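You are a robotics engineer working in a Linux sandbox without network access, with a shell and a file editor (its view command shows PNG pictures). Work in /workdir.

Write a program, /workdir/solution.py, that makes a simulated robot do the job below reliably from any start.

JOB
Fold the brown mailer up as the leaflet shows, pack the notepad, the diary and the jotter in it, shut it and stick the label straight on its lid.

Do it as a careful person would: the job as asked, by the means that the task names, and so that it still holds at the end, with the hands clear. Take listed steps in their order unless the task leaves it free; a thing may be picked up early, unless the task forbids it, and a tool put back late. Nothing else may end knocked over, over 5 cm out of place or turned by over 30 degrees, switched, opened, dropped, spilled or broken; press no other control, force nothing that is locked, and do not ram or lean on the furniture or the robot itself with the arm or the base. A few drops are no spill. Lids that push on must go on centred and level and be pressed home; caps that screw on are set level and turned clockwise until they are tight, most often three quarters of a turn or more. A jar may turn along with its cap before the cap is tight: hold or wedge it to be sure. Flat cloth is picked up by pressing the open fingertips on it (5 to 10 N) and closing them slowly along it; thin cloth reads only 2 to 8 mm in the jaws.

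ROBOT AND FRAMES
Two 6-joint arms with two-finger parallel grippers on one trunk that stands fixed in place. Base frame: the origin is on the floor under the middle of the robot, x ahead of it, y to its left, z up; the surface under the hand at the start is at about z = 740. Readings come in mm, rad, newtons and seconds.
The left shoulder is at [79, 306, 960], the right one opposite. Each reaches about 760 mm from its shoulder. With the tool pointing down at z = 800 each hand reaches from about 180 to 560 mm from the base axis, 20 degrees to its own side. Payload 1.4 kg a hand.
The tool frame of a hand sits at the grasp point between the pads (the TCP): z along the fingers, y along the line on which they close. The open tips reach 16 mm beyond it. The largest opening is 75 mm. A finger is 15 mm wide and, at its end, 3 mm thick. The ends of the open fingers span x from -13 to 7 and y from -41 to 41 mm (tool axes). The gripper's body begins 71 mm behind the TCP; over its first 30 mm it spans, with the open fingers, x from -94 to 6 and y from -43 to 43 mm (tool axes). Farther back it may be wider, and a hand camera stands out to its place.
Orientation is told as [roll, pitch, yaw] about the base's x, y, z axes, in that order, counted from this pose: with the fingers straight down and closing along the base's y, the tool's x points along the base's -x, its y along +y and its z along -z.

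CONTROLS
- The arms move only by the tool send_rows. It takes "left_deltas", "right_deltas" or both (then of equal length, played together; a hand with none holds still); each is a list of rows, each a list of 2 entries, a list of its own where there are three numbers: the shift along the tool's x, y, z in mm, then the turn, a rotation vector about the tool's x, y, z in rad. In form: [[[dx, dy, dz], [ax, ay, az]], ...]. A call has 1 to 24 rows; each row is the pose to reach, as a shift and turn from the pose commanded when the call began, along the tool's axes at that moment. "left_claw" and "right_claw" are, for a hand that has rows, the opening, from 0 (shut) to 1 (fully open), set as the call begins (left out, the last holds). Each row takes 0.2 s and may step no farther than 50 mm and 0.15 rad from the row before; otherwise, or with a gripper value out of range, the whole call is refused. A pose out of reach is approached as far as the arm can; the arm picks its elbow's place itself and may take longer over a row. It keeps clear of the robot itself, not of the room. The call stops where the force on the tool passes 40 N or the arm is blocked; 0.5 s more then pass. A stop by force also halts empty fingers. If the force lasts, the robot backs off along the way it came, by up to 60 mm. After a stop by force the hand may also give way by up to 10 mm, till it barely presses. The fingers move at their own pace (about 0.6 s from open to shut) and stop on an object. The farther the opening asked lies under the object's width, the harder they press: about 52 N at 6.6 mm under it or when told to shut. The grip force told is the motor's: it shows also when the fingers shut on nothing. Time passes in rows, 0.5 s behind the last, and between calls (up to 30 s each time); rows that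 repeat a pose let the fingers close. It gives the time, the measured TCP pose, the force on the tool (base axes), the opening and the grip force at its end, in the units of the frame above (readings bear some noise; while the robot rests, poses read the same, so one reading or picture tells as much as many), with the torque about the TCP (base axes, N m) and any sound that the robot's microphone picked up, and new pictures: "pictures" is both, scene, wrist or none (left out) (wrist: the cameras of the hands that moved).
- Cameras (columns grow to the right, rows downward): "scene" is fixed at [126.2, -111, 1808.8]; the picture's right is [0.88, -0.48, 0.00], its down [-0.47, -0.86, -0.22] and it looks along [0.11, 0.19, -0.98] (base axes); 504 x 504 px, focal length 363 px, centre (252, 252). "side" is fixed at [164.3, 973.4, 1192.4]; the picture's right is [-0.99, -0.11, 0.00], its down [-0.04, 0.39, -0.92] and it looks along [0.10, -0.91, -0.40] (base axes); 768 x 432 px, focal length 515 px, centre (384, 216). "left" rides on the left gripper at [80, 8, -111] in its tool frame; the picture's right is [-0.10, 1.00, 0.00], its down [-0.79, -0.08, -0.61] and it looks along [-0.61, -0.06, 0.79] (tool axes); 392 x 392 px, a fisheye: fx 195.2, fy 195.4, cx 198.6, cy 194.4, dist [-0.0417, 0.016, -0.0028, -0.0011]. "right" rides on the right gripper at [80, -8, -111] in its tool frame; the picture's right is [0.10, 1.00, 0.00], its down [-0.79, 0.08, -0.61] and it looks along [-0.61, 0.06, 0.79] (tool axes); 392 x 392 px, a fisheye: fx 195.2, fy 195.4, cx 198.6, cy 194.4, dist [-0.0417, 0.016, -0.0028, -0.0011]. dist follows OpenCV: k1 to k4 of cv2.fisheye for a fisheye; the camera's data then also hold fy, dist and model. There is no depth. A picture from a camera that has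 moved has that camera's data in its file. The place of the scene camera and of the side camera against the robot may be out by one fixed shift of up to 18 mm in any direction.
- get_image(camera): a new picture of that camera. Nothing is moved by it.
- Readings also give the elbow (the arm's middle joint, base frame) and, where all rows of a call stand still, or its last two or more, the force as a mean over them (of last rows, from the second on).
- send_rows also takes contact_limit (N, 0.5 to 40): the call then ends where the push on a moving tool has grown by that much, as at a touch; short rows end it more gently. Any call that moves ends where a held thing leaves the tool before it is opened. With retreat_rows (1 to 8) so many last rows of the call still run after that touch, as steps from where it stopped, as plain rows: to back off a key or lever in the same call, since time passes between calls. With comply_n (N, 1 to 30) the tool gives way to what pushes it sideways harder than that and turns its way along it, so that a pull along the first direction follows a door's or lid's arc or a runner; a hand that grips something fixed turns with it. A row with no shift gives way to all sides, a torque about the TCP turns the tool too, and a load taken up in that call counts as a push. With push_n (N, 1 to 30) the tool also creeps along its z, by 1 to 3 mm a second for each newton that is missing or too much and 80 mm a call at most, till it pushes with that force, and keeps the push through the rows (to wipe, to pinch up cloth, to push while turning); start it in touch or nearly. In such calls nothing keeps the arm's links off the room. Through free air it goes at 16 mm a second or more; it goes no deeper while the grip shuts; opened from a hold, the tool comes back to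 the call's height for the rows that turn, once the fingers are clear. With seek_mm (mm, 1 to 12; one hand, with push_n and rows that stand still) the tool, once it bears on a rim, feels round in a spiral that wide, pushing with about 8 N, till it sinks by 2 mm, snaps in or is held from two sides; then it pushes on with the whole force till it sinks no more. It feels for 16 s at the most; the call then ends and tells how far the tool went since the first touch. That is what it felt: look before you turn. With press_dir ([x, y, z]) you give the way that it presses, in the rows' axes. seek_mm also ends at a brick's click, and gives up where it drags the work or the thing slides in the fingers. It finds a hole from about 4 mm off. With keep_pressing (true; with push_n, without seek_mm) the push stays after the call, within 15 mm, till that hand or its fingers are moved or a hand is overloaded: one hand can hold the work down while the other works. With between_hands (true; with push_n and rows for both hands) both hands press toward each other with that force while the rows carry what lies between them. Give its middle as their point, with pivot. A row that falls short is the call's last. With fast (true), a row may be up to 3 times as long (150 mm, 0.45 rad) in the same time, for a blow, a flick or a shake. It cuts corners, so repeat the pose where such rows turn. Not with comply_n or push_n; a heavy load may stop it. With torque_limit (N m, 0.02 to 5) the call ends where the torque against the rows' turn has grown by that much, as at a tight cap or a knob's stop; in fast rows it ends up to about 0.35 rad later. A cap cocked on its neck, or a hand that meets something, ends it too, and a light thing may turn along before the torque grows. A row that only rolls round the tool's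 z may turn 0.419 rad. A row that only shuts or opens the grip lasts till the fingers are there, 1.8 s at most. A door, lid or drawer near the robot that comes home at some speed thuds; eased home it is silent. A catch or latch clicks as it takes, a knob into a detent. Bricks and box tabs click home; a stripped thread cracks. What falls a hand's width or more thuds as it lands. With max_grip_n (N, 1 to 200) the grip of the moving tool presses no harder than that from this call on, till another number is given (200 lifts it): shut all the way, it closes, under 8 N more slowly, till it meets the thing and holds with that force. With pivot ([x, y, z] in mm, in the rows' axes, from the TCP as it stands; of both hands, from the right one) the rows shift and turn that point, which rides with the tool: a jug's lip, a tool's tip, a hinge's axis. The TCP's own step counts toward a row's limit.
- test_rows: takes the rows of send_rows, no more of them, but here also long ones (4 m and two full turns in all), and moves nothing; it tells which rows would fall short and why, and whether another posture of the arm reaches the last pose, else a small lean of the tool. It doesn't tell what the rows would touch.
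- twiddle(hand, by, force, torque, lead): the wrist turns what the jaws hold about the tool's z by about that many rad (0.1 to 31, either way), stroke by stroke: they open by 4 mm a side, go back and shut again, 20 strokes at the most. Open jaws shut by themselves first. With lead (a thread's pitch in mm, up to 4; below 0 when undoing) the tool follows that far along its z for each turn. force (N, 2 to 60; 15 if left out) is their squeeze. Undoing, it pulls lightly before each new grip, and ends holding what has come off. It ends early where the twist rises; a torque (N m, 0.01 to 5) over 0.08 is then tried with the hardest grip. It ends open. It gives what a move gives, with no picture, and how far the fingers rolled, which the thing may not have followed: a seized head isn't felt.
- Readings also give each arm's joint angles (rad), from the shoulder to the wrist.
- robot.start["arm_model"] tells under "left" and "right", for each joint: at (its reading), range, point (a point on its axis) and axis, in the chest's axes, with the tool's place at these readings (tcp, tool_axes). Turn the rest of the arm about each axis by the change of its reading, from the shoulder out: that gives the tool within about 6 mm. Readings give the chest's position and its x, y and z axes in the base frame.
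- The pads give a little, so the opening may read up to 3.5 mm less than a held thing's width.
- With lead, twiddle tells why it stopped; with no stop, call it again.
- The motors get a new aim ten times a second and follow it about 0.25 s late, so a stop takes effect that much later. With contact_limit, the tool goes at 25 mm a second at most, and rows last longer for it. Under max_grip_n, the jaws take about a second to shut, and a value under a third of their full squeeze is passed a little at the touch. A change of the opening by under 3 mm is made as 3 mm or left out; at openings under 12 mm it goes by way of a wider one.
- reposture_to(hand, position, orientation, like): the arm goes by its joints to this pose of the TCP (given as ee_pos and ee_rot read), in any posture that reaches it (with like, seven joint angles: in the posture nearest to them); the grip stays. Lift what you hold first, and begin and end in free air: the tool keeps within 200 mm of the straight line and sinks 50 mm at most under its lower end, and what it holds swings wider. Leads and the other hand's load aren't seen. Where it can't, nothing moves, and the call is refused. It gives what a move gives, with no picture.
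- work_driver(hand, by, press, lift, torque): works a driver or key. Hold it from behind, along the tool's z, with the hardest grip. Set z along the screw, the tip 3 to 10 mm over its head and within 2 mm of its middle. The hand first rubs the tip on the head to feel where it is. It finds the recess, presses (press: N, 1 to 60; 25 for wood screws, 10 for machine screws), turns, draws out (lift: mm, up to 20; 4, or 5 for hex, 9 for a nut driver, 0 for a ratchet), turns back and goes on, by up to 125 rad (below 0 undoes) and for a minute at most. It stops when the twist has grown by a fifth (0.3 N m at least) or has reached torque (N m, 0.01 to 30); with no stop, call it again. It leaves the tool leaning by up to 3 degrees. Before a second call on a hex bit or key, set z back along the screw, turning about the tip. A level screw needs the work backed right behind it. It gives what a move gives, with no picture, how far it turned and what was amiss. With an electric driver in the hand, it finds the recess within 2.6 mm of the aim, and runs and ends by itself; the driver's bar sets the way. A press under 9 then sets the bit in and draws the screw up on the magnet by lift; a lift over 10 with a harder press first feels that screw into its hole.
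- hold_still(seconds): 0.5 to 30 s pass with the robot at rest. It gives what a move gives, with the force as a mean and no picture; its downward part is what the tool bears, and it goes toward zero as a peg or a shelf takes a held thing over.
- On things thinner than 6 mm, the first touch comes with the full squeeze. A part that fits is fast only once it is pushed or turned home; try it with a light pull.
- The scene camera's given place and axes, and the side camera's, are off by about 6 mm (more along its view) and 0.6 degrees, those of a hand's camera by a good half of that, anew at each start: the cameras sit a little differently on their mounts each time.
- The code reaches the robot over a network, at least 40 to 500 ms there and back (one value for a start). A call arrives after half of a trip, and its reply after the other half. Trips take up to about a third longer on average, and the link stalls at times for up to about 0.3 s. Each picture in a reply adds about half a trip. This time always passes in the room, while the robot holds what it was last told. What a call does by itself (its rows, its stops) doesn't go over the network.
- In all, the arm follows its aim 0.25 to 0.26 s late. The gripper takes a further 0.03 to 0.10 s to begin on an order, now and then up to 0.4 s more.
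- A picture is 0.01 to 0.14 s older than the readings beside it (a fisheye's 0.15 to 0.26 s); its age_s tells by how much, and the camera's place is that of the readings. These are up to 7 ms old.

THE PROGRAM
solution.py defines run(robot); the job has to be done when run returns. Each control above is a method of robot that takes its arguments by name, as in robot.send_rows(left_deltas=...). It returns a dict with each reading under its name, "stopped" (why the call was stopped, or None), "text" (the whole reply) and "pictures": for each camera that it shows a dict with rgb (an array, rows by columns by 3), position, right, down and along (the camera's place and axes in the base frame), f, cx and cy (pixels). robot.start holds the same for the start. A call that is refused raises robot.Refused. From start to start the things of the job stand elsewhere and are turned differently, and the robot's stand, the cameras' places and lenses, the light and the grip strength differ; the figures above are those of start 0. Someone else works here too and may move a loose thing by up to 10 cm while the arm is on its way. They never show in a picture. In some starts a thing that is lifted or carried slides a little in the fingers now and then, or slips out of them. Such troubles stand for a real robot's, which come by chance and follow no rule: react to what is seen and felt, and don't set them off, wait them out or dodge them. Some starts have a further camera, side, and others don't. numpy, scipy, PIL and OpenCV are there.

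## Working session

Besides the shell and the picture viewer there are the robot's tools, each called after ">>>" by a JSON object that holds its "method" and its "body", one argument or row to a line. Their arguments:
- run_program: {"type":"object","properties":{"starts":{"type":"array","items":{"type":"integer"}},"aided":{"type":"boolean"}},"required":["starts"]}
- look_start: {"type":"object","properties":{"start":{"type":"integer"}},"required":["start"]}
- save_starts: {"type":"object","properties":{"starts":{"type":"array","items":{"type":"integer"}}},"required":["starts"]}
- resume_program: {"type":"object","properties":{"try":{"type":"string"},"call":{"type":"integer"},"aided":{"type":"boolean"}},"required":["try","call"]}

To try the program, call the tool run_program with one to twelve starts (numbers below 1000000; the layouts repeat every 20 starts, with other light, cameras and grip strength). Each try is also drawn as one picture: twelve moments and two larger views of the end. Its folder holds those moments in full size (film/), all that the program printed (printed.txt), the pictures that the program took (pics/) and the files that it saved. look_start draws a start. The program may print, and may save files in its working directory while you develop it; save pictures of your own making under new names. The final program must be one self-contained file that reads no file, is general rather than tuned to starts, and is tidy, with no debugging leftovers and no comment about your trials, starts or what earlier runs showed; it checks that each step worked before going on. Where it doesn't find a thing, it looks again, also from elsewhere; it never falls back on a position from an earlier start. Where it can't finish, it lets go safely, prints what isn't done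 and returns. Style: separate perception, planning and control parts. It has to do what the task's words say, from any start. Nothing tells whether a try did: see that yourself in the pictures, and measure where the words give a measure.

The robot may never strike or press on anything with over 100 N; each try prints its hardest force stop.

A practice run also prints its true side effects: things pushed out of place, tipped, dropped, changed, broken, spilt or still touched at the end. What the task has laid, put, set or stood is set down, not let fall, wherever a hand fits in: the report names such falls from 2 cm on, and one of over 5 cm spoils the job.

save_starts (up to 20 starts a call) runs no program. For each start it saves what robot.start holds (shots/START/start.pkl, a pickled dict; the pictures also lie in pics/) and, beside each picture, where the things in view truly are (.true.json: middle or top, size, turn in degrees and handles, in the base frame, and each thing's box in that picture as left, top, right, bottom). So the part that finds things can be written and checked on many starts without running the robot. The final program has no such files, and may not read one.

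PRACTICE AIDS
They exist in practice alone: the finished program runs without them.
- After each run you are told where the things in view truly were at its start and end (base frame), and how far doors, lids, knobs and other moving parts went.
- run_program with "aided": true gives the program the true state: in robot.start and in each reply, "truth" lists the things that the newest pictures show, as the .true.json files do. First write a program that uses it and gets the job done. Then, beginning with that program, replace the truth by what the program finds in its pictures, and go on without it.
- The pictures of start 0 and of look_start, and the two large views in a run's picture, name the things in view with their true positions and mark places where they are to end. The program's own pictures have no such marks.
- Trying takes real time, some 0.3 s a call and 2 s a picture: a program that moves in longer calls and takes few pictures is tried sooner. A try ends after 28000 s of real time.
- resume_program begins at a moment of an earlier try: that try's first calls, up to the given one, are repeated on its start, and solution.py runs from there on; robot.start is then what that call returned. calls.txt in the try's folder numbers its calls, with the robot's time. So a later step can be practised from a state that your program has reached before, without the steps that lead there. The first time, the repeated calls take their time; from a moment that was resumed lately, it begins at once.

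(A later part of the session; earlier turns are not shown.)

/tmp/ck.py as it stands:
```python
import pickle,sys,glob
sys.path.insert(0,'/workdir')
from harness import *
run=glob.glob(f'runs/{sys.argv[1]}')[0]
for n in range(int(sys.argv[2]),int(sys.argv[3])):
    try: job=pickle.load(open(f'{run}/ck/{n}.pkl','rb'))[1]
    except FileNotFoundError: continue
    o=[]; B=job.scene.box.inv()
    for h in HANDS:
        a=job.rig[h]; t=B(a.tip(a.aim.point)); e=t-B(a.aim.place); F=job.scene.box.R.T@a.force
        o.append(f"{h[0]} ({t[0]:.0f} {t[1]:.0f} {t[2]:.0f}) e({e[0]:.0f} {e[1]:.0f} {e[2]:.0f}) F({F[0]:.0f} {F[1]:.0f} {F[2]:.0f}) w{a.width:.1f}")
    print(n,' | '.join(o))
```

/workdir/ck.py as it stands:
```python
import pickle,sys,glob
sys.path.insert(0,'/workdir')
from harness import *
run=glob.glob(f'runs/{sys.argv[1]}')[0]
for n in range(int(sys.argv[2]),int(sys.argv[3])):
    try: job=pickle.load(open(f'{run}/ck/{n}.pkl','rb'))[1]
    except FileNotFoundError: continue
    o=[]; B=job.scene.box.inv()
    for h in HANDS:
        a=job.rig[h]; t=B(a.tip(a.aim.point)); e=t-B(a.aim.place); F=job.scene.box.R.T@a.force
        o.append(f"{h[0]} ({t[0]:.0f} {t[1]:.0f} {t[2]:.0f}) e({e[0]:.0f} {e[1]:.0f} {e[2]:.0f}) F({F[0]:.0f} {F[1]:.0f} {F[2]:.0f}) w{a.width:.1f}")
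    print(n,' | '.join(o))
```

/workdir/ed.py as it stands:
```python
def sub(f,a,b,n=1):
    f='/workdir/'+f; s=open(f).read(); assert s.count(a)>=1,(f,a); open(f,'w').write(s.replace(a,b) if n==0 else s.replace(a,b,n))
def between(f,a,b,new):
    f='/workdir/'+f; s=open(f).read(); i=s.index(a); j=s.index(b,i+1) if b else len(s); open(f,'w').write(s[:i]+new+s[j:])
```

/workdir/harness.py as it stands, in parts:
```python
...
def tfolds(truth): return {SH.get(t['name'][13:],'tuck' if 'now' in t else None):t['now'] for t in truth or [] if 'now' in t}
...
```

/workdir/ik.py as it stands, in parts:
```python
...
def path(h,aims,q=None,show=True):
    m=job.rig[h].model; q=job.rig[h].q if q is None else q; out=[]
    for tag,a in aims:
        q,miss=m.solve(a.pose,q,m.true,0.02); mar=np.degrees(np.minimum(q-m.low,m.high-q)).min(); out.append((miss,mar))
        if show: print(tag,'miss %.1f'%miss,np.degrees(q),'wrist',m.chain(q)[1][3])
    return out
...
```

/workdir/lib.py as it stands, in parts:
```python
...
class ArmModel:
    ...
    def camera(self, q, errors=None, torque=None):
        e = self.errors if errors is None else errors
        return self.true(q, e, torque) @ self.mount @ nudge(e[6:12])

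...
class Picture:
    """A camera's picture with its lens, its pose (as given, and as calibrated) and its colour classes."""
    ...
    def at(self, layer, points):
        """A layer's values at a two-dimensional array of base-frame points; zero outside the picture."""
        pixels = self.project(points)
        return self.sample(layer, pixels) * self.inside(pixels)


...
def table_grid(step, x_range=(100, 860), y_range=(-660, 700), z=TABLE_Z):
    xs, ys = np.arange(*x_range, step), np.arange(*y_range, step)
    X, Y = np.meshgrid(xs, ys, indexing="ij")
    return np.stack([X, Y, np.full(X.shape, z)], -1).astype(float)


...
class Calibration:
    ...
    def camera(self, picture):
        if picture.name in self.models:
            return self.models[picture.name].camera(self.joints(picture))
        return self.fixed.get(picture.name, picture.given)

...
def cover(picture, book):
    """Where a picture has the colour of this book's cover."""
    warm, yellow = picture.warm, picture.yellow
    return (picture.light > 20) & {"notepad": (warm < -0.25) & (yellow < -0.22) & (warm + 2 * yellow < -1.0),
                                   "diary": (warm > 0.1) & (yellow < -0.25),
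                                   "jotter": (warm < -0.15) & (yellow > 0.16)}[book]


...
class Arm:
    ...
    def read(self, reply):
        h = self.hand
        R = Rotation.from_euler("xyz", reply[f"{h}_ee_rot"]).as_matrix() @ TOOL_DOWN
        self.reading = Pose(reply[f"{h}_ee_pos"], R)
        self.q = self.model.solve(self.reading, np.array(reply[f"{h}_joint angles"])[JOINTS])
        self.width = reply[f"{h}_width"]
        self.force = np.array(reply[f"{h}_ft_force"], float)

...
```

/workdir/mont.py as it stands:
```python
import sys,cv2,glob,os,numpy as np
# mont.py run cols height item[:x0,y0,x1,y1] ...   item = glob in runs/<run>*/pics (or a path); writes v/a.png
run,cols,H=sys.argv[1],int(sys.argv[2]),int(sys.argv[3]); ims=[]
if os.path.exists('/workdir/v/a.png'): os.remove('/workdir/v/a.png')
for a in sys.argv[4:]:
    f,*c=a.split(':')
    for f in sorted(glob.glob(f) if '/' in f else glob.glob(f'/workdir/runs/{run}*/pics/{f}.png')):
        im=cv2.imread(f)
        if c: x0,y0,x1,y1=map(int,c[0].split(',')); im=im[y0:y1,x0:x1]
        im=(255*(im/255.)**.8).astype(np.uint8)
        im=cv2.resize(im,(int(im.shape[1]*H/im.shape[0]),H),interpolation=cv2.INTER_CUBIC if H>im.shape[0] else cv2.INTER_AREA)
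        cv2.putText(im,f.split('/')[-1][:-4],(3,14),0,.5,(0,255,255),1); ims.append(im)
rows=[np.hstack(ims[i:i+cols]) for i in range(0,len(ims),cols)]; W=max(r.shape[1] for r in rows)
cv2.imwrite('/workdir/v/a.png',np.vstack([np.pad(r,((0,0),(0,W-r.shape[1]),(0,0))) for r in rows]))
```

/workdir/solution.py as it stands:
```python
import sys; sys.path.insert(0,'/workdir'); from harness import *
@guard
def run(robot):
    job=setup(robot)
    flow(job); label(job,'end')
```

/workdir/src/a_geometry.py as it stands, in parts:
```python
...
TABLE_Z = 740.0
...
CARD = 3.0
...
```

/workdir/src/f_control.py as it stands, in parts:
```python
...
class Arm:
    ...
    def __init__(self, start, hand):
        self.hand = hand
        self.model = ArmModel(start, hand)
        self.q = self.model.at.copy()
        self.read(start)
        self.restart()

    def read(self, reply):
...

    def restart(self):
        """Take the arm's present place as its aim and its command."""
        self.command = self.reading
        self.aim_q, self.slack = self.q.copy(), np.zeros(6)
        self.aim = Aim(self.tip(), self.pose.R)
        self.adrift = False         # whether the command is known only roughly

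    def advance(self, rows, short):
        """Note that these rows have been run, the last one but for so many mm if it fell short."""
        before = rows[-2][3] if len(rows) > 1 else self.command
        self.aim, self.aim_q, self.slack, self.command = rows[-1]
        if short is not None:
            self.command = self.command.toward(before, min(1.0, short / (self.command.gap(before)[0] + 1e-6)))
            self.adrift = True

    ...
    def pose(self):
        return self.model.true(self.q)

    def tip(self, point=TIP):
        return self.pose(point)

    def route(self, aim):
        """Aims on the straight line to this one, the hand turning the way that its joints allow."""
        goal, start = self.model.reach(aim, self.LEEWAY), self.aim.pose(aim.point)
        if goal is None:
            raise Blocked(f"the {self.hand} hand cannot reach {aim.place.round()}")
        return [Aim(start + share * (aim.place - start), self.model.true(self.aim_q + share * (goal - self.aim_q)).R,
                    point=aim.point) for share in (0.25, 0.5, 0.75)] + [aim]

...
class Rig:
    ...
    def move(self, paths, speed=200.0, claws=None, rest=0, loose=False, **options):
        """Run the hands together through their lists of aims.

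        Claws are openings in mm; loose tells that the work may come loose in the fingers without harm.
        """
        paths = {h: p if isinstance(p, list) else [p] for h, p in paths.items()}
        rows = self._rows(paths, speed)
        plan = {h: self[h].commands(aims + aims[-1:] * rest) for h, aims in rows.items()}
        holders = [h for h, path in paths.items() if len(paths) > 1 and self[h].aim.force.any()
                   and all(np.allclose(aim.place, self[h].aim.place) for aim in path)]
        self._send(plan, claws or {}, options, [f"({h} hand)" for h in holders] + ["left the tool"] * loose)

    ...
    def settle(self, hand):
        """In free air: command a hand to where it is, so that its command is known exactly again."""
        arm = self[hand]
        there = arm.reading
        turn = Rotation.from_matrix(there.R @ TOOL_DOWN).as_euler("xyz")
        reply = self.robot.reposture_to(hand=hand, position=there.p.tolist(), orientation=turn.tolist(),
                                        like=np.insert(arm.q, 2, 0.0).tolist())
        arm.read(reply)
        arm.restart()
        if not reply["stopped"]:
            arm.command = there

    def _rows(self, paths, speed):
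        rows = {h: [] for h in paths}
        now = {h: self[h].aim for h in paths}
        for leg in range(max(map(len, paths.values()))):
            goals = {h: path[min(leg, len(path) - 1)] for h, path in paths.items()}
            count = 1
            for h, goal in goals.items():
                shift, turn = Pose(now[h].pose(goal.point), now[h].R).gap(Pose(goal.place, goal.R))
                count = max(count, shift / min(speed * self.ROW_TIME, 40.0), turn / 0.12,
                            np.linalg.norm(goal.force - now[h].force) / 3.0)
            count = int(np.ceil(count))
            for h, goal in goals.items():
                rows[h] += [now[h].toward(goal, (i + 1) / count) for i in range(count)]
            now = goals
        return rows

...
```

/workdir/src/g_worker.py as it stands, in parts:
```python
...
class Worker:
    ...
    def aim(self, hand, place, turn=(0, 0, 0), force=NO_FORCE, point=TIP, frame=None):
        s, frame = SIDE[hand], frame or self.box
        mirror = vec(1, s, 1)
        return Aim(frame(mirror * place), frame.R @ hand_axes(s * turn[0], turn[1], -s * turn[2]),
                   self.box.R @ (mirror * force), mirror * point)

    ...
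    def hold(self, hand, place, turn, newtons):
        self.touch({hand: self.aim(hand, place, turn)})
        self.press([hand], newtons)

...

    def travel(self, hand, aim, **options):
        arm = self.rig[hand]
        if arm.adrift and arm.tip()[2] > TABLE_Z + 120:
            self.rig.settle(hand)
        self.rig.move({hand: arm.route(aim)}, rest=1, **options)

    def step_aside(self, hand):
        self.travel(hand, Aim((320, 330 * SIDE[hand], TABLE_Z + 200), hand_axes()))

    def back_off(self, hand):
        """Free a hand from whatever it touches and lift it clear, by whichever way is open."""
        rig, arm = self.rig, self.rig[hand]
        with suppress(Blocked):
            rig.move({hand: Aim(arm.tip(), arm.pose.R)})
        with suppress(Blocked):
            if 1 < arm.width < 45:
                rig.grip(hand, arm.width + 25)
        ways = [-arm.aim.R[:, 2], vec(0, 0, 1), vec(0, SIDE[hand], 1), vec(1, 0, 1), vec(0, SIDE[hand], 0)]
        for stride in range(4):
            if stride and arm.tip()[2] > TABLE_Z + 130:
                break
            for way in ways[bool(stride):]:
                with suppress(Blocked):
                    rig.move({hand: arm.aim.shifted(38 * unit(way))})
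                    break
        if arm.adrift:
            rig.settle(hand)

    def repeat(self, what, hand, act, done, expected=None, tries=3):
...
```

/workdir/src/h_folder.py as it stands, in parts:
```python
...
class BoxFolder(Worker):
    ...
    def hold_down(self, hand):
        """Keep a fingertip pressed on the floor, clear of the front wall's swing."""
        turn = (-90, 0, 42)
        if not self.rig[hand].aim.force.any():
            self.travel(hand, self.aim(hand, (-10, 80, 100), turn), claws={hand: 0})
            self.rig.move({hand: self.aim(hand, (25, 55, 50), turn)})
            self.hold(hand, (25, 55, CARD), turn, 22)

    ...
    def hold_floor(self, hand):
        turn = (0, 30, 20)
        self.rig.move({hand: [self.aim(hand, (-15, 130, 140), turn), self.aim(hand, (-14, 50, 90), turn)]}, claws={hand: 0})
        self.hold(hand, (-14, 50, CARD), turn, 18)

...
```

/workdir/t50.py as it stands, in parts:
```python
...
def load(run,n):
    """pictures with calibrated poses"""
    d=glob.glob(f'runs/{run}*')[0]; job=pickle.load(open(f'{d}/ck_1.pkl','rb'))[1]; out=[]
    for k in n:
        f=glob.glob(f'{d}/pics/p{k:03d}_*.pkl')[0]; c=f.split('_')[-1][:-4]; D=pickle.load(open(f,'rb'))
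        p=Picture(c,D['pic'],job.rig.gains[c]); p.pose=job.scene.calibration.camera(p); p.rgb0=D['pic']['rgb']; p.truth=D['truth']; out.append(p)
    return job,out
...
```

```bash
cd /workdir; python3 ck.py 142_start50 228 290; ls runs/142_start50/pics | grep png | tail -22 | tr '\n' ' '
```

```text
228 l (-26 180 172) e(2 0 2) F(-2 -2 -1) w30.0 | r (-26 -54 -2) e(-8 -1 -5) F(3 2 13) w0.0
229 l (163 177 72) e(1 2 5) F(-5 -0 1) w56.2 | r (-26 -54 -2) e(-8 -1 -5) F(3 2 13) w0.0
230 l (167 83 73) e(7 3 6) F(-9 1 1) w56.2 | r (-26 -54 -2) e(-8 -1 -5) F(3 1 12) w0.0
231 l (89 81 136) e(28 1 26) F(5 0 3) w56.6 | r (-26 -56 -1) e(-7 -3 -4) F(-0 1 16) w0.0
232 l (52 87 98) e(-9 7 -12) F(-6 -2 -4) w2.7 | r (-26 -57 -1) e(-7 -4 -4) F(-1 1 18) w0.0
236 l (65 87 93) e(-7 10 -16) F(0 0 16) w2.3 | r (-22 -54 -2) e(-7 -4 -4) F(-1 0 16) w0.0
237 l (62 87 93) e(-2 10 -16) F(6 -1 14) w2.3 | r (-23 -54 -2) e(-7 -4 -4) F(-1 -1 16) w0.0
238 l (61 87 93) e(-2 10 -16) F(5 1 15) w2.3 | r (-19 -55 116) e(-4 -4 -6) F(-1 -0 -2) w0.0
242 l (60 86 93) e(-2 10 -16) F(6 -1 14) w2.3 | r (-22 -230 89) e(-10 -1 -6) F(-3 2 1) w0.0
243 l (58 86 93) e(-0 10 -16) F(5 0 14) w2.3 | r (-22 -230 89) e(-10 -1 -6) F(-4 2 1) w0.0
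244 l (58 86 93) e(-0 10 -16) F(6 0 14) w2.3 | r (-19 -220 60) e(-7 -2 -4) F(0 -2 2) w0.0
245 l (57 86 93) e(-1 10 -16) F(3 1 14) w2.3 | r (-16 -154 84) e(-4 3 1) F(6 -1 -1) w0.0
246 l (57 86 93) e(-1 9 -16) F(4 4 14) w2.3 | r (-19 -107 90) e(-7 6 1) F(4 -1 -1) w60.5
247 l (57 86 93) e(-1 10 -16) F(1 -0 14) w2.3 | r (-27 -88 11) e(-19 -12 -14) F(0 1 3) w60.5
248 l (57 86 93) e(-1 10 -16) F(1 2 14) w2.3 | r (-22 -106 13) e(-14 -1 -9) F(-2 -2 3) w8.6
249 l (57 86 93) e(-1 10 -16) F(2 -1 12) w2.3 | r (-33 -103 7) e(-10 3 -6) F(6 4 17) w8.6
250 l (57 86 93) e(-1 10 -16) F(1 -0 13) w2.3 | r (-32 -104 7) e(-10 3 -7) F(4 2 17) w9.0
251 l (57 86 93) e(-1 9 -16) F(2 1 15) w2.3 | r (-33 -104 5) e(-10 3 -8) F(2 2 15) w9.0
252 l (57 86 93) e(-1 9 -16) F(1 0 15) w2.3 | r (-33 -104 5) e(-10 3 -8) F(3 2 16) w9.0
253 l (57 86 93) e(-2 9 -16) F(1 0 13) w2.3 | r (-38 -105 -2) e(-15 2 -15) F(5 2 11) w9.4
254 l (57 85 93) e(-2 9 -16) F(5 0 13) w2.3 | r (-38 -105 -2) e(-15 2 -16) F(4 4 12) w9.4
255 l (57 86 93) e(-2 9 -16) F(3 -1 14) w2.3 | r (-33 -105 2) e(-11 2 -12) F(3 1 2) w9.4
256 l (57 85 93) e(-2 9 -16) F(4 -0 13) w2.3 | r (-29 -105 5) e(-7 1 -9) F(3 2 -5) w9.4
257 l (57 85 93) e(-2 9 -16) F(3 -0 15) w2.3 | r (-13 -102 20) e(-5 -0 -2) F(-3 -1 2) w30.4
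258 l (55 85 93) e(0 9 -16) F(5 0 14) w2.3 | r (-13 -102 20) e(-5 -0 -2) F(-3 -2 1) w30.4
259 l (55 85 93) e(0 9 -17) F(4 1 14) w2.3 | r (-13 -106 20) e(-5 -1 -2) F(1 2 2) w8.6
260 l (55 85 93) e(0 9 -17) F(5 -1 14) w2.3 | r (-23 -103 13) e(-10 3 -7) F(4 3 18) w8.6
261 l (55 85 93) e(0 9 -17) F(4 1 15) w2.3 | r (-23 -103 13) e(-10 3 -7) F(4 3 17) w9.0
262 l (55 85 93) e(0 9 -17) F(6 1 14) w2.3 | r (-23 -104 12) e(-10 2 -8) F(3 3 15) w9.4
263 l (55 85 93) e(0 9 -17) F(5 0 13) w2.3 | r (-23 -104 12) e(-10 2 -8) F(4 2 16) w9.4
264 l (54 84 93) e(-1 7 -16) F(4 -0 14) w2.3 | r (-32 -105 1) e(-19 1 -18) F(3 4 9) w9.4
265 l (54 84 93) e(-1 7 -16) F(4 -0 15) w2.3 | r (-33 -105 0) e(-20 1 -20) F(4 3 9) w9.4
266 l (54 84 93) e(-2 7 -16) F(4 -1 13) w2.3 | r (-30 -106 2) e(-17 0 -17) F(1 1 -0) w9.4
267 l (53 84 93) e(-2 7 -16) F(4 -1 14) w2.3 | r (-27 -106 6) e(-14 0 -14) F(2 1 -6) w9.4
268 l (53 84 93) e(-2 7 -16) F(4 0 13) w2.3 | r (-18 -102 14) e(-10 -0 -8) F(-3 -3 -1) w30.4
269 l (52 84 93) e(0 7 -17) F(1 -1 14) w2.3 | r (-18 -102 14) e(-10 -0 -8) F(-2 -3 -0) w30.4
270 l (52 84 93) e(0 7 -16) F(3 -1 13) w2.3 | r (-17 -107 14) e(-9 -2 -8) F(2 4 1) w8.6
271 l (52 84 93) e(0 7 -17) F(2 -1 14) w2.3 | r (-27 -104 7) e(-10 4 -7) F(5 5 18) w8.6
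272 l (52 84 93) e(0 7 -17) F(2 -1 13) w2.3 | r (-27 -104 7) e(-10 3 -7) F(3 4 18) w9.0
273 l (52 84 93) e(0 7 -17) F(2 -1 13) w2.3 | r (-27 -105 6) e(-10 3 -9) F(4 3 16) w9.4
274 l (52 84 93) e(0 7 -17) F(3 -0 14) w2.3 | r (-27 -105 5) e(-10 3 -9) F(4 3 16) w9.4
275 l (52 84 93) e(0 7 -17) F(3 -0 13) w2.3 | r (-27 -105 5) e(-10 3 -9) F(4 2 15) w9.4
276 l (52 83 93) e(-0 7 -16) F(3 -2 14) w2.3 | r (-33 -105 -2) e(-16 2 -17) F(4 2 11) w9.4
277 l (52 83 93) e(-0 7 -16) F(2 -0 14) w2.3 | r (-27 -105 2) e(-11 2 -13) F(4 2 3) w9.4
278 l (52 83 93) e(-1 7 -16) F(3 -1 14) w2.3 | r (-25 -106 5) e(-8 2 -10) F(1 1 -5) w9.4
279 l (52 83 93) e(-1 7 -16) F(3 -0 13) w2.3 | r (-17 -103 13) e(-9 -1 -9) F(-2 -1 0) w30.4
280 l (51 83 93) e(2 7 -17) F(5 -0 14) w2.3 | r (-17 -103 14) e(-9 -1 -8) F(-1 -2 1) w30.4
281 l (51 83 93) e(1 7 -17) F(5 1 13) w2.3 | r (-16 -107 14) e(-8 -2 -8) F(3 3 0) w8.6
282 l (51 83 93) e(2 7 -17) F(6 0 13) w2.3 | r (-27 -104 7) e(-10 3 -7) F(5 4 18) w8.6
283 l (51 83 93) e(1 7 -17) F(5 0 14) w2.3 | r (-27 -104 7) e(-10 3 -8) F(4 2 19) w9.0
284 l (51 83 93) e(1 7 -17) F(5 -1 14) w2.3 | r (-27 -104 4) e(-11 3 -10) F(3 2 16) w9.4
285 l (51 83 93) e(1 7 -17) F(5 0 14) w2.3 | r (-27 -104 4) e(-11 3 -10) F(4 3 16) w9.4
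286 l (51 83 93) e(1 7 -17) F(5 -1 14) w2.3 | r (-28 -104 4) e(-11 3 -11) F(4 3 15) w9.4
287 l (50 83 93) e(1 6 -17) F(4 -1 13) w2.3 | r (-31 -105 -2) e(-15 2 -17) F(4 3 12) w9.4
288 l (50 83 93) e(1 6 -17) F(4 0 13) w2.3 | r (-26 -105 2) e(-10 2 -13) F(3 3 4) w9.4
289 l (50 83 93) e(1 7 -17) F(4 0 13) w2.3 | r (-23 -106 4) e(-7 2 -10) F(3 2 -6) w9.4
p240_scene.png p241_left.png p242_right.png p302_scene.png p303_left.png p304_right.png p318_scene.png p319_left.png p320_right.png p326_scene.png p327_left.png p328_right.png p334_scene.png p335_left.png p336_right.png p340_scene.png p341_left.png p342_right.png p350_exc_side.png p351_exc_scene.png p352_exc_left.png p353_exc_right.png 
```

```bash
cd /workdir; for s in 36 37 39 41 43 44 45 47 48; do echo "## $s"; sed -n '/== 6/,/== 7/p' runs/142_start$s/log.txt | sed -E 's/ +/ /g' | cut -c1-130; done
```

```text
## 36
== 6 fold_right_wall @194
 [204] loc fold_right_wall (395,9,5) back=34 
 [215] loc fold_right_wall (395,9,5) Ro=38 ERR(-2,-1,-0) 
 [223] loc fold_right_wall (393,10,6) back=90 Lw=3 ERR(-3,-1,-0) THINKS Lw=16 
 [229] loc fold_right_wall (391,10,5) THINKS Lw=16 
 [237] click_home/lock_side: heard: click, click
 [244] loc fold_right_wall (389,10,4) back=86 Lw=9 Ri=100 Ro=90 Rt=81 
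== 7 fold_left_wall @244
## 37
== 6 fold_right_wall @204
 [214] loc fold_right_wall (396,152,3) back=33 
 [225] loc fold_right_wall (396,152,3) Ro=39 THINKS front=84 
 [233] loc fold_right_wall (389,153,6) back=86 Lw=1 THINKS front=83 Lw=14 m0.31
 [239] loc fold_right_wall (385,154,4) back=90 lid=-2 THINKS Lw=14 
 [246] click_home/lock_side: heard: click, click
 [253] loc fold_right_wall (386,155,3) back=86 Lw=7 Ri=100 Ro=90 Rt=81 
== 7 fold_left_wall @253
## 39
== 6 fold_right_wall @178
 [188] loc fold_right_wall (409,95,1) back=36 Rt=11 THINKS Rt=0 m0.32
 [199] loc fold_right_wall (409,95,1) Ro=35 THINKS Rt=0 
 [207] loc fold_right_wall (406,95,3) back=86 Lw=2 ERR(-3,0,-0) THINKS Lw=13 Rt=0 m0.26
 [213] loc fold_right_wall (403,96,2) THINKS Lw=13 Rt=0 m0.29
 [221] click_home/lock_side: heard: click, click
 [228] loc fold_right_wall (403,96,1) Lw=8 Rfe=90 Ri=100 Ro=90 Rt=80 
== 7 fold_left_wall @228
## 41
== 6 fold_right_wall @220
 [230] loc fold_right_wall (398,12,4) THINKS Rfe=83 
 [241] loc fold_right_wall (398,12,4) Ro=38 THINKS Rfe=83 
 [249] loc fold_right_wall (396,12,5) back=91 Lw=2 THINKS Lw=14 Rfe=83 
 [254] loc fold_right_wall (394,13,4) ERR(0,-3,0) THINKS Lw=13 
 [261] click_home/lock_side: heard: click, click
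 [268] loc fold_right_wall (392,13,4) back=86 Ri=100 Ro=90 Rt=80 ERR(-0,-3,-0) 
== 7 fold_left_wall @268
## 43
== 6 fold_right_wall @182
 [192] loc fold_right_wall (397,73,4) back=37 
 [203] loc fold_right_wall (397,73,4) Ro=38 
 [211] loc fold_right_wall (395,73,5) back=90 Lw=2 ERR(-3,-1,-0) THINKS Lw=11 
 [217] loc fold_right_wall (393,74,3) THINKS Lw=11 
 [224] click_home/lock_side: heard: click, click
 [231] loc fold_right_wall (394,75,2) back=88 Lw=6 Ri=100 Ro=90 Rt=80 
== 7 fold_left_wall @231
## 44
== 6 fold_right_wall @208
 [218] loc fold_right_wall (395,89,5) back=34 Rt=10 THINKS Rt=0 
 [229] loc fold_right_wall (396,89,5) Ro=35 THINKS Rt=0 
 [237] loc fold_right_wall (394,89,5) back=90 Lw=3 ERR(-3,-2,-0) THINKS Lw=14 Rt=0 m0.28
 [242] loc fold_right_wall (393,89,5) THINKS Lw=14 Rt=0 
 [250] click_home/lock_side: heard: click, click
 [257] loc fold_right_wall (393,90,4) back=86 Lw=6 Ri=99 Ro=90 Rt=81 
== 7 fold_left_wall @257
## 45
== 6 fold_right_wall @164
 [174] loc fold_right_wall (398,51,2) back=42 
 [185] loc fold_right_wall (398,51,2) Ro=38 
 [193] loc fold_right_wall (395,51,3) back=90 Lw=2 ERR(-3,-2,-0) THINKS Lw=16 
 [199] loc fold_right_wall (394,52,3) ERR(-0,-3,0) THINKS Lw=15 
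 [206] click_home/lock_side: heard: click, click
 [213] loc fold_right_wall (393,52,2) back=86 Lw=9 Ri=99 Ro=90 Rt=82 
== 7 fold_left_wall @213
## 47
== 6 fold_right_wall @205
 [215] loc fold_right_wall (397,75,4) back=37 ERR(-2,-2,0) THINKS Lfe=83 Rfe=95 
 [226] loc fold_right_wall (398,74,4) Ro=38 THINKS Lfe=83 Rbe=100 Rfe=96 
 [234] loc fold_right_wall (393,76,6) back=86 Lw=2 THINKS Lw=13 Rbe=100 Rfe=96 
 [240] loc fold_right_wall (391,77,5) THINKS Lfe=83 Lw=12 
 [248] click_home/lock_side: heard: click, click
 [255] loc fold_right_wall (390,77,4) Lw=7 lid=-1 Ri=100 Ro=90 Rt=81 
== 7 fold_left_wall @255
## 48
== 6 fold_right_wall @204
 [214] loc fold_right_wall (394,10,4) back=34 
 [225] loc fold_right_wall (394,10,4) Ro=38 
 [233] loc fold_right_wall (392,10,6) back=90 Lw=3 THINKS Lw=18 
 [238] loc fold_right_wall (391,11,5) THINKS Lw=18 
 [245] click_home/lock_side: heard: click, click
 [252] loc fold_right_wall (392,11,4) back=86 Lw=9 Ri=99 Ro=90 Rt=82 
== 7 fold_left_wall @252
```

```bash
cd /workdir; cat > /tmp/f.py <<'E'
import sys; sys.path.insert(0,'/workdir')
from harness import *
import re
for d in sorted(glob.glob('runs/13[0-9]_*')+glob.glob('runs/14[0-9]_*')):
    try: log=open(d+'/log.txt').read()
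    except: continue
    m=re.search(r'== 5 \w+ @(\d+)',log); m7=re.search(r'== 6 \w+ @(\d+)',log)
    if not m or not m7: continue
    out=[]
    for f in sorted(glob.glob(d+'/pics/p*_scene.pkl')):
        n=int(f.split('/p')[-1][:3])
        if int(m[1])-3<=n<=int(m7[1])+40:
            t=tfolds(pickle.load(open(f,'rb'))['truth'])
            out.append((n,t.get('front'),t.get('back')))
    cl=re.findall(r'\[(\d+)\] click_home/lock_side: heard',log)
    print(d[5:],'over-stop' if 'overfold_front_wall/raise_front_wall: stopped' in log else '', ' '.join(f"{a:.1f}" if a else '-' for n,a,b in out), '| back',[round(b,1) for n,a,b in out[-3:] if b],cl[:1],'m7',m7[1])
E
python3 /tmp/f.py; python3 ck.py 142_start50 148 171
```

```text
138_start32  84.1 73.6 73.6 89.8 90.0 90.2 90.5 90.8 84.5 84.3 - | back [41.5, 85.9, 85.8] ['256'] m7 215
138_start33  90.3 81.7 81.7 89.2 89.3 89.3 89.6 90.8 90.7 89.4 - | back [37.7, 86.6, 85.6] ['222'] m7 181
138_start34  82.3 70.5 70.5 90.0 90.1 90.1 90.4 90.5 82.7 82.6 - | back [34.7, 91.2, 91.2] [] m7 198
138_start35  91.2 81.8 81.8 89.8 89.9 89.9 90.1 91.0 90.3 89.0 - | back [34.3, 86.4, 85.5] ['212'] m7 171
138_start36  90.1 81.7 81.7 89.0 89.4 89.5 89.8 91.0 90.6 89.7 - | back [34.3, 89.7, 89.6] ['237'] m7 196
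138_start37  89.4 81.6 81.6 89.9 89.9 89.9 90.1 91.2 90.0 89.8 - | back [34.0, 86.9, 87.0] ['282'] m7 241
138_start38  84.0 70.4 70.4 89.6 89.9 90.1 90.2 91.4 84.4 84.2 - | back [34.8, 86.3, 85.9] ['214'] m7 173
138_start39  90.6 81.8 81.8 90.4 90.4 90.4 90.4 92.1 91.2 90.3 - | back [35.1, 84.9, 83.2] [] m7 187
138_start41  83.5 73.3 73.3 89.6 89.8 89.9 90.2 91.0 83.9 83.8 - | back [35.2, 90.8, 90.7] ['476'] m7 435
138_start43  90.3 81.7 81.7 89.5 89.6 89.6 89.9 91.1 90.9 90.9 - | back [36.3, 90.6, 90.6] ['213'] m7 172
138_start50  90.1 81.7 81.7 89.3 89.9 89.9 90.1 90.5 90.4 89.5 - | back [39.5, 84.3, 82.6] [] m7 195
142_start36  89.8 81.6 81.6 89.8 89.9 90.0 90.2 90.6 90.4 90.0 - | back [34.0, 90.2, 90.5] ['237'] m7 194
142_start37  81.7 81.7 81.7 90.2 90.3 90.3 90.5 91.1 91.0 89.7 - | back [33.0, 86.3, 90.4] ['246'] m7 204
142_start39 over-stop 93.5 83.8 83.8 90.2 90.3 90.3 90.4 91.0 90.0 88.6 - | back [35.9, 86.0, 87.4] ['221'] m7 178
142_start41  92.9 82.1 82.1 89.3 89.6 89.8 90.1 90.2 90.1 90.1 - | back [33.5, 90.9, 90.7] ['261'] m7 220
142_start43  81.7 81.7 81.8 89.7 89.9 90.0 90.1 90.2 89.9 88.6 - | back [36.7, 89.9, 92.3] ['224'] m7 182
142_start44  89.8 81.6 81.7 89.9 90.1 90.1 90.3 91.3 90.4 90.0 - | back [34.2, 90.4, 90.3] ['250'] m7 208
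142_start45  81.8 81.8 81.8 89.0 89.5 89.5 89.7 90.5 89.8 88.8 - | back [41.5, 89.7, 90.9] ['206'] m7 164
142_start47  81.8 81.8 81.8 90.2 90.2 90.1 90.3 90.7 90.4 88.7 - | back [37.3, 86.2, 87.5] ['248'] m7 205
142_start48  92.8 81.7 81.8 89.4 89.6 89.7 89.9 90.8 90.1 89.0 - | back [33.8, 89.8, 89.6] ['245'] m7 204
142_start50 over-stop 81.8 81.8 81.8 89.1 89.1 89.1 89.2 87.7 86.1 82.5 - | back [42.2, 86.4, 87.6] [] m7 207
148 l (-0 252 149) e(-2 2 -1) F(3 -1 -1) w74.5 | r (-102 -83 74) e(1 -1 0) F(4 3 -2) w29.6
149 l (-1 252 149) e(-2 2 -1) F(3 -0 0) w74.5 | r (-10 -82 99) e(-0 -2 -1) F(-7 0 0) w0.0
150 l (-1 252 149) e(-2 2 -1) F(2 0 -0) w74.5 | r (26 -57 51) e(1 -2 1) F(-6 -2 1) w0.0
151 l (-1 252 149) e(-2 1 -1) F(2 -0 1) w74.5 | r (25 -56 12) e(0 -1 0) F(2 -0 2) w0.0
152 l (-1 252 149) e(-2 1 -1) F(2 -0 0) w74.5 | r (24 -57 2) e(-1 -2 2) F(-0 -1 4) w0.0
153 l (-1 252 149) e(-2 1 -1) F(3 0 1) w74.5 | r (18 -60 -4) e(-6 -3 -6) F(3 2 17) w0.0
154 l (-80 130 150) e(0 0 -0) F(-5 3 -2) w0.0 | r (18 -60 -4) e(-6 -3 -6) F(4 2 17) w0.0
155 l (-113 26 26) e(-1 2 -0) F(-0 3 2) w0.0 | r (18 -60 -4) e(-6 -3 -6) F(3 3 18) w0.0
156 l (-31 21 33) e(2 -3 -3) F(-8 1 6) w0.0 | r (17 -58 -3) e(-7 -1 -5) F(4 2 13) w0.0
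157 l (-58 34 19) e(0 0 0) F(-1 -0 2) w0.0 | r (25 -56 4) e(0 0 0) F(-1 -0 1) w0.0
158 l (-47 44 0) e(-32 20 -16) F(-12 -1 30) w0.0 | r (14 -60 -4) e(-10 -3 -6) F(2 1 17) w0.0
159 l (-94 25 35) e(10 1 -7) F(4 -2 -1) w0.0 | r (15 -62 -4) e(-10 -5 -7) F(3 0 20) w0.0
163 l (-121 74 95) e(4 -0 -5) F(-0 1 -3) w0.0 | r (7 -63 -4) e(-9 -6 -7) F(3 -0 19) w0.0
164 l (-103 26 20) e(9 2 -6) F(0 -1 3) w0.0 | r (7 -63 -4) e(-9 -6 -7) F(3 1 19) w0.0
165 l (-12 21 38) e(21 -3 2) F(-6 -1 7) w0.0 | r (7 -61 -3) e(-10 -5 -5) F(3 0 15) w0.0
166 l (-3 23 18) e(12 -1 1) F(-8 1 27) w0.0 | r (7 -62 -4) e(-9 -5 -6) F(2 -0 17) w0.0
167 l (-73 18 58) e(31 -6 17) F(4 1 8) w0.0 | r (7 -63 -4) e(-9 -6 -6) F(2 0 19) w0.0
```

```bash
cd /workdir; python3 ck.py 142_start36 212 240; python3 mont.py 142_start50 3 392 p228_right p236_right p235_left p304_right p303_left p302_scene:200,130,400,330
```

```text
215 l (-29 180 170) e(0 -1 -0) F(-1 0 -2) w30.4 | r (-20 -52 1) e(-6 -2 -4) F(2 2 13) w0.0
216 l (169 175 49) e(-1 0 -3) F(-11 -2 1) w56.4 | r (-20 -52 1) e(-6 -2 -4) F(3 3 12) w0.0
217 l (167 79 48) e(-1 -1 -3) F(10 0 -2) w56.4 | r (-20 -52 1) e(-6 -2 -4) F(2 3 12) w0.0
218 l (53 81 103) e(-8 1 -7) F(7 0 -1) w56.5 | r (-19 -53 2) e(-5 -2 -3) F(-2 -1 15) w0.0
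219 l (56 80 105) e(-5 0 -4) F(-2 -2 -0) w2.2 | r (-20 -52 2) e(-5 -2 -3) F(-2 1 15) w0.0
223 l (58 81 99) e(-7 3 -10) F(2 -1 17) w2.2 | r (-17 -53 2) e(-5 -2 -3) F(1 1 12) w0.0
224 l (56 81 99) e(-7 3 -10) F(5 -1 18) w2.2 | r (-17 -53 2) e(-5 -2 -3) F(-0 -0 13) w0.0
225 l (56 81 99) e(-7 3 -10) F(5 -1 18) w2.2 | r (-10 -54 125) e(2 -3 -0) F(-1 1 -2) w0.0
229 l (54 80 99) e(-7 3 -10) F(5 -1 17) w2.2 | r (-10 -230 96) e(2 0 1) F(-6 2 1) w0.0
230 l (54 80 99) e(-7 3 -10) F(4 -1 16) w2.2 | r (-11 -219 63) e(1 -1 -1) F(1 -1 2) w0.0
231 l (54 80 99) e(-8 3 -10) F(4 -0 16) w2.2 | r (-11 -153 88) e(1 4 5) F(6 -3 -2) w0.0
232 l (53 80 99) e(-8 2 -10) F(5 1 17) w2.2 | r (-14 -106 94) e(-2 7 6) F(5 -2 -2) w59.8
233 l (54 80 100) e(-7 3 -10) F(2 -1 16) w2.2 | r (-16 -82 19) e(-8 -6 -6) F(0 0 3) w59.9
234 l (54 80 100) e(-8 3 -9) F(2 -2 18) w2.2 | r (-13 -107 22) e(-5 -2 -0) F(-2 -1 2) w8.5
235 l (54 80 100) e(-8 3 -9) F(3 -2 16) w2.2 | r (-20 -107 16) e(-8 -1 -6) F(2 1 17) w8.5
236 l (54 80 100) e(-8 3 -9) F(1 -1 17) w2.2 | r (-20 -107 15) e(-7 -0 -7) F(3 1 16) w9.1
237 l (54 80 100) e(-8 3 -9) F(2 -2 16) w2.2 | r (-20 -107 15) e(-8 0 -7) F(2 1 16) w9.2
238 l (54 80 100) e(-8 3 -9) F(2 -1 18) w2.2 | r (-14 -106 19) e(-2 1 -3) F(3 3 5) w9.2
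239 l (58 79 106) e(-4 1 -4) F(-2 -1 -1) w2.2 | r (-15 -107 19) e(-2 0 -3) F(2 2 7) w9.2
```

View /workdir/v/a.png

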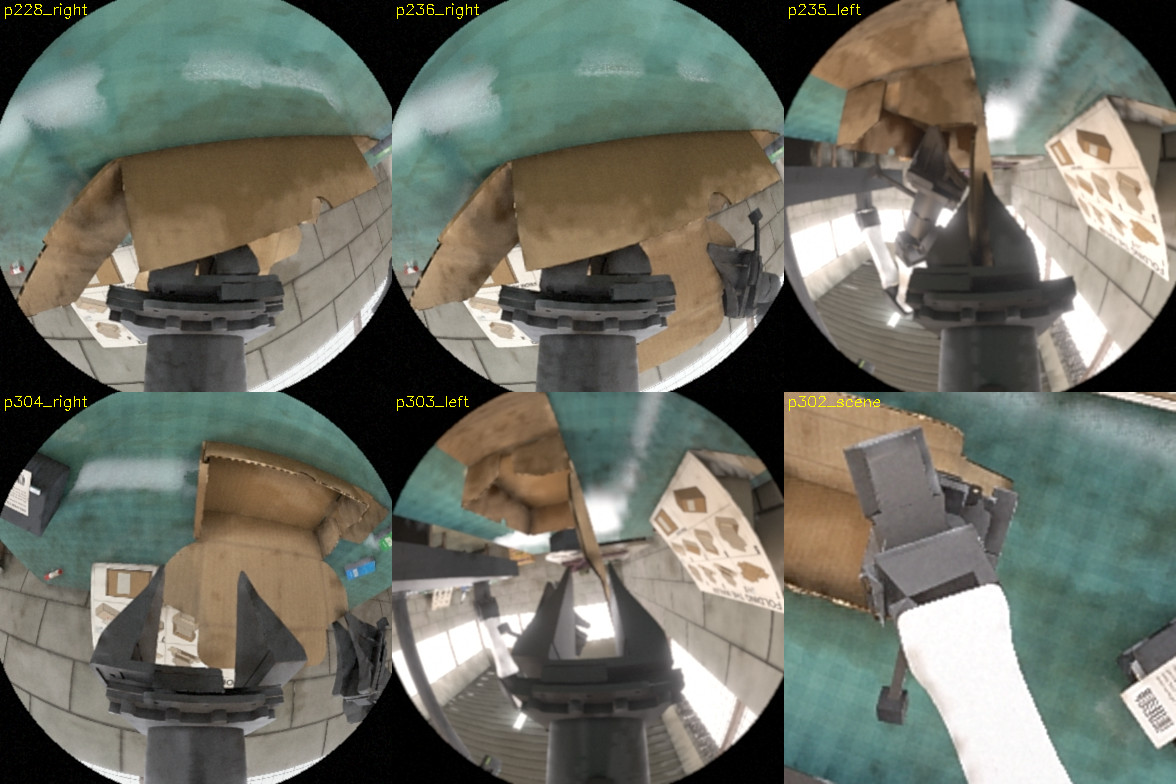

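```bash
cd /workdir; cat > /tmp/e.py <<'E'
import sys; sys.path.insert(0,'/workdir')
from ed import *
sub('src/f_control.py','''        paths = {h: p if isinstance(p, list) else [p] for h, p in paths.items()}
''','''        paths = {h: p if isinstance(p, list) else [p] for h, p in paths.items()}
        for h in paths:
            if self[h].adrift and not self[h].aim.force.any() and self[h].tip()[2] > TABLE_Z + 80:
                self.settle(h)
''')
between('src/f_control.py','        reply = self.robot.reposture_to(','    def _rows(','''        with suppress(self.robot.Refused):
            reply = self.robot.reposture_to(hand=hand, position=there.p.tolist(), orientation=turn.tolist(),
                                            like=np.insert(arm.q, 2, 0.0).tolist())
            arm.read(reply)
            arm.restart(None if reply["stopped"] else there)

''')
sub('src/f_control.py','''        self.read(start)
        self.restart()
''','''        self.read(start)
        self.restart(self.reading)
''')
between('src/f_control.py','    def restart(self):','    def advance(','''    def restart(self, command=None):
        """Take the arm's present place as its aim; after a stop, its command is known only roughly."""
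        self.command, self.adrift = command or self.reading, command is None
        self.aim_q, self.slack = self.q.copy(), np.zeros(6)
        self.aim = Aim(self.tip(), self.pose.R)

''')
between('src/g_worker.py','    def travel(','    def step_aside(','''    def travel(self, hand, aim, **options):
        self.rig.move({hand: self.rig[hand].route(aim)}, rest=1, **options)

''')
sub('src/g_worker.py','''        if arm.adrift:
            rig.settle(hand)
''','')
sub('src/h_folder.py','self.hold(hand, (25, 55, CARD), turn, 22)','self.hold(hand, (25, 55, CARD), turn, 18)')
sub('src/h_folder.py','''        turn = (0, 30, 20)
        self.rig.move({hand: [self.aim(hand, (-15, 130, 140), turn), self.aim(hand, (-14, 50, 90), turn)]}, claws={hand: 0})
        self.hold(hand, (-14, 50, CARD), turn, 18)''','''        turn = (0, 28, 20)
        self.rig.move({hand: [self.aim(hand, (-15, 130, 140), turn), self.aim(hand, (-11, 50, 90), turn)]}, claws={hand: 0})
        self.hold(hand, (-11, 50, CARD), turn, 18)''')
E
python3 /tmp/e.py; cat ed.py; grep -n "__len__\|__bool__" src/a_geometry.py; ./lg 142_start46; python3 mont.py 142_start46 3 392 p001_scene p002_left 'p0[2-4]*_left'; ls runs/142_start46/pics/*.png | wc -l
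```

```text
def sub(f,a,b,n=1):
    f='/workdir/'+f; s=open(f).read(); assert s.count(a)>=1,(f,a); open(f,'w').write(s.replace(a,b) if n==0 else s.replace(a,b,n))
def between(f,a,b,new):
    f='/workdir/'+f; s=open(f).read(); i=s.index(a); j=s.index(b,i+1) if b else len(s); open(f,'w').write(s[:i]+new+s[j:])
#### 142_start46
== 0 survey @0
Trying again: not found: jotter.
 [56] loc start_over (308,43,-4) ERR(14,-0,0)
Trying again: not found: jotter.
 [112] loc start_over (308,43,-4) ERR(13,0,0)
EXC Failed not found: jotter [('survey', 1558)]
 [161] at exc l [91 131 198] e[-1 -2 -2] F[-7 2 -2] w0 | r [109 -205 200] e[-3 2 -0] F[-0 -0 0] w0
 [165] exc (308,43,-4) ERR(12,0,0)
END
228
```

```bash
cd /workdir; cat > t60.py <<'E'
import pickle,glob,cv2,numpy as np,sys
from harness import *
def load2(run,ck,ns):
    d=glob.glob(f'runs/{run}*')[0]; job=pickle.load(open(f'{d}/ck/{ck}.pkl','rb'))[1]; out=[]
    for k in ns:
        fs=glob.glob(f'{d}/pics/p{k:03d}_*.pkl')
        if not fs: continue
        f=fs[0]; c=f.split('_')[-1][:-4]; D=pickle.load(open(f,'rb'))
        p=Picture(c,D['pic'],job.rig.gains[c]); p.pose=job.scene.calibration.camera(p); p.rgb0=D['pic']['rgb']; p.truth=D['truth']; p.n=k; out.append(p)
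    return job,out
if __name__=='__main__':
    job,P=load2('142_start46',45,range(1,50))
    print([(p.n,p.name) for p in P]); print(job.rig.gains)
    P=[p for p in P if p.name!='right' and p.n>34][:6]
    grid=table_grid(1,(460,630),(255,425),TABLE_Z+16); ims=[]
    for p in P:
        a=np.dstack([p.at(p.rgb0[...,c].astype(np.float32),grid) for c in (2,1,0)])
        b=255*np.dstack([p.at(m.astype(np.float32),grid) for m in (p.table,cover(p,'jotter'),p.card)])
        ims.append(np.vstack([a,b]))
        c=grid[70:100,70:100]; print(p.n,p.name,[round(float(np.median(p.at(l,c))),2) for l in (p.warm,p.yellow,p.light)],[round(float(np.median(p.at(l,grid[:20]))),2) for l in (p.warm,p.yellow,p.light)])
    cv2.imwrite('v/a.png',np.hstack(ims))
E
python3 t60.py
```

```text
[(2, 'scene'), (3, 'left'), (4, 'right'), (6, 'left'), (7, 'right'), (9, 'left'), (10, 'right'), (12, 'left'), (13, 'right'), (15, 'left'), (16, 'right'), (18, 'left'), (19, 'right'), (21, 'left'), (22, 'right'), (24, 'left'), (25, 'right'), (27, 'left'), (28, 'right'), (31, 'scene'), (32, 'left'), (33, 'right'), (35, 'scene'), (36, 'left'), (37, 'right'), (39, 'scene'), (40, 'left'), (41, 'right'), (43, 'scene'), (44, 'left'), (45, 'right'), (47, 'scene'), (48, 'left'), (49, 'right')]
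{'scene': array([1.0248158, 1.       , 0.9203351], dtype=float32), 'right': array([1.0405381 , 1.        , 0.92235786], dtype=float32), 'left': array([1.0281905, 1.       , 0.9487796], dtype=float32), 'side': array([0.9858553, 1.       , 0.9607895], dtype=float32)}
35 scene [-0.2, 0.12, 205.73] [-0.44, 0.04, 103.9]
36 left [0.05, -0.0, 75.4] [-0.3, 0.01, 110.93]
39 scene [-0.18, 0.12, 204.95] [-0.43, 0.06, 106.37]
40 left [-0.27, 0.19, 189.95] [-0.41, 0.05, 107.61]
43 scene [-0.17, 0.11, 204.84] [-0.46, 0.04, 99.29]
44 left [-1.1, 0.62, 96.27] [-0.23, 0.0, 140.87][ WARN:0@0.891] global loadsave.cpp:1063 imwrite_ Unsupported depth image for selected encoder is fallbacked to CV_8U.
```

View /workdir/v/a.png

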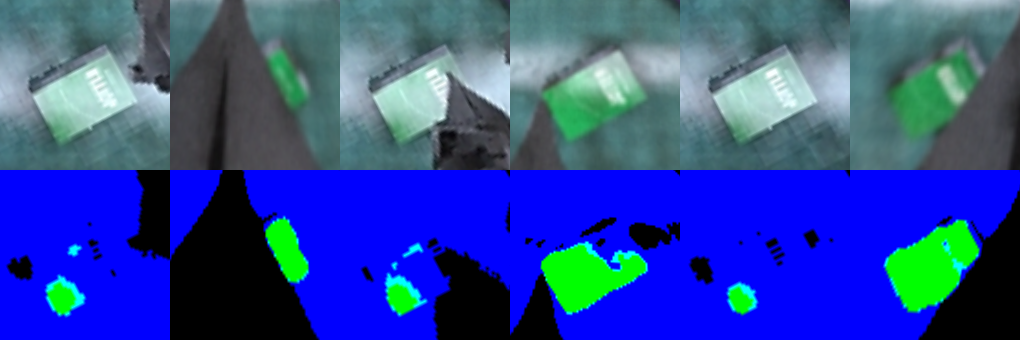

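```bash
cd /workdir; sed -n '/== 8/,/== 9/p' runs/142_start39/log.txt | sed -E 's/ +/ /g' | cut -c1-150; grep -h "moved [0-9][0-9]" runs/142*/log.txt runs/138*/log.txt | sed -E 's/ +/ /g'
```

```text
== 8 pack @257
 [260] fetch notepad [470. 461.] 91 moved 4 err -1,0,-1
 [262] fetch notepad [472. 465.] 92 moved 4 err ?
 [270] loc stow (361,-5,-0) 
 [281] loc lies_packed (360,-5,0) 
 [281] packed notepad True (array([-0., -3., 11.]), 1, 0)
 [284] fetch diary [334. 380.] 132 moved 1 err 0,1,0
 [286] fetch diary [335. 381.] 132 moved 1 err ?
 [294] loc stow (360,-5,0) 
 [305] loc lies_packed (359,-5,-0) 
 [305] packed diary True (array([-3., -1., 27.]), 1, 0)
 [311] fetch jotter [328. 136.] -0 moved 462 err -118,-452,-89
 [319] fetch jotter [326. 136.] 0 moved 2 err -120,-452,-89
 BLOCKED the jotter is not between the fingers fetch/pack
 [333] loc lies_packed (355,-54,-5) Lw=12 
 [333] packed jotter False (array([ 39., 647., 8.]), 5, 0)
 [342] fetch jotter [ 338. -205.] -6 moved 341 err -108,-793,85
 [345] slide_one jotter [448. 591.] 90 moved 803 err 2,3,1
 [348] fetch jotter [446. 592.] 90 moved 2 err ?
 [357] loc stow (355,-54,-5) 
 [368] loc lies_packed (356,-54,-5) 
 [368] packed jotter True (array([-3., 5., 43.]), 2, 0)
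== 9 fold_flaps @368
 [311] fetch jotter [328. 136.] -0 moved 462 err -118,-452,-89
 [342] fetch jotter [ 338. -205.] -6 moved 341 err -108,-793,85
 [345] slide_one jotter [448. 591.] 90 moved 803 err 2,3,1
 [55] slide_one diary [586. 285.] 38 moved 150 err -1,1,1
 [83] slide_one jotter [473. 548.] 4 moved 10 err -1,-0,-1
 [70] slide_one jotter [618. 412.] 117 moved 217 err -1,2,0
 [86] slide_one jotter [616. 421.] 118 moved 208 err -2,1,1
 [102] slide_one jotter [593. 452.] 118 moved 171 err -1,0,1
 [57] slide_one jotter [537. 341.] 88 moved 281 err 1,3,-1
 [83] slide_one notepad [582. 148.] 18 moved 278 err 4,0,1
 [99] slide_one notepad [584. 166.] 18 moved 261 err 3,-0,1
 [115] slide_one notepad [585. 166.] 18 moved 261 err 3,-0,1
 [131] slide_one notepad [590. 207.] 17 moved 223 err 3,0,-0
 [147] slide_one notepad [591. 213.] 17 moved 218 err 3,0,-0
 [160] slide_one notepad [601. 233.] 17 moved 202 err 2,1,0
 [176] slide_one notepad [609. 240.] 16 moved 199 err 3,0,-0
 [192] slide_one notepad [612. 240.] 16 moved 200 err 2,1,-0
 [215] slide_one notepad [620. 247.] 16 moved 198 err 3,0,0
 [231] slide_one notepad [632. 263.] 16 moved 190 err 3,1,0
 [247] slide_one notepad [643. 274.] 16 moved 189 err 2,0,-1
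 [263] slide_one notepad [645. 274.] 15 moved 190 err 3,0,-2
 [279] slide_one notepad [648. 274.] 17 moved 192 err 3,1,-1
 [295] slide_one notepad [656. 303.] 17 moved 176 err 2,0,-1
 [308] slide_one notepad [543. 406.] 17 moved 23 err 3,-1,-1
 [67] slide_one diary [432. 257.] 116 moved 253 err 1,-0,-1
 [80] slide_one diary [441. 261.] 118 moved 247 err 1,-0,1
 [93] slide_one diary [441. 262.] 118 moved 247 err 2,1,2
 [106] slide_one diary [440. 261.] 117 moved 248 err 2,0,1
 [119] slide_one diary [439. 261.] 115 moved 248 err 2,-0,-1
 [132] slide_one diary [439. 260.] 115 moved 248 err 1,1,0
 [145] slide_one diary [447. 263.] 115 moved 245 err 1,1,0
 [158] slide_one diary [455. 264.] 113 moved 243 err 2,-0,-1
 [171] slide_one diary [466. 263.] 113 moved 242 err 1,-0,-0
 [191] slide_one diary [465. 262.] 114 moved 243 err 1,-0,3
 [204] slide_one diary [466. 261.] 112 moved 244 err 1,0,2
 [221] slide_one diary [522. 254.] 111 moved 252 err 2,1,0
 [238] slide_one diary [532. 253.] 111 moved 255 err 3,1,0
 [254] slide_one diary [583. 255.] 108 moved 267 err 1,0,-3
 [270] slide_one diary [585. 255.] 109 moved 267 err 1,-1,-3
 [286] slide_one diary [591. 266.] 116 moved 259 err -1,-2,-0
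 [302] slide_one diary [600. 272.] 120 moved 258 err -1,-1,-0
 [318] slide_one diary [599. 274.] 121 moved 255 err -1,-1,-0
 [334] slide_one diary [601. 275.] 122 moved 256 err -0,-0,0
 [357] slide_one diary [603. 274.] 123 moved 257 err -1,-1,0
 [373] slide_one diary [605. 274.] 122 moved 258 err -0,-1,-0
 [389] slide_one diary [607. 274.] 124 moved 259 err -1,-1,1
 [405] slide_one diary [608. 274.] 124 moved 260 err -0,-1,0
 [421] slide_one diary [610. 273.] 126 moved 261 err 0,-1,1
 [437] slide_one diary [613. 273.] 126 moved 262 err 3,1,-0
 [453] slide_one diary [613. 271.] 130 moved 264 err 1,-1,3
 [469] slide_one diary [613. 270.] 130 moved 265 err 1,-1,3
 [485] slide_one diary [617. 271.] 128 moved 266 err 2,-1,2
 [501] slide_one diary [617. 271.] 128 moved 266 err 1,-1,2
```

```bash
cd /workdir; ls runs/142_start39/pics | grep -E "p3(0[6-9]|1[0-9]).*png" | tr '\n' ' '; python3 mont.py 142_start39 3 392 p307_left p308_scene p310_left p311_scene p344_left p345_scene; sed -n '/== 1 /,/== 2/p' runs/142_start39/log.txt
```

```text
p307_left.png p308_scene.png p310_left.png p311_scene.png p313_left.png p315_left.png p316_scene.png p318_left.png p319_scene.png == 1 make_room @41
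  [44] slide_one jotter [530. 326.] 91 moved 1 err 1,-0,2
  [55] slide_one jotter [446. 591.] 90 moved 7 err -0,3,1
== 2 place_blank @55
```

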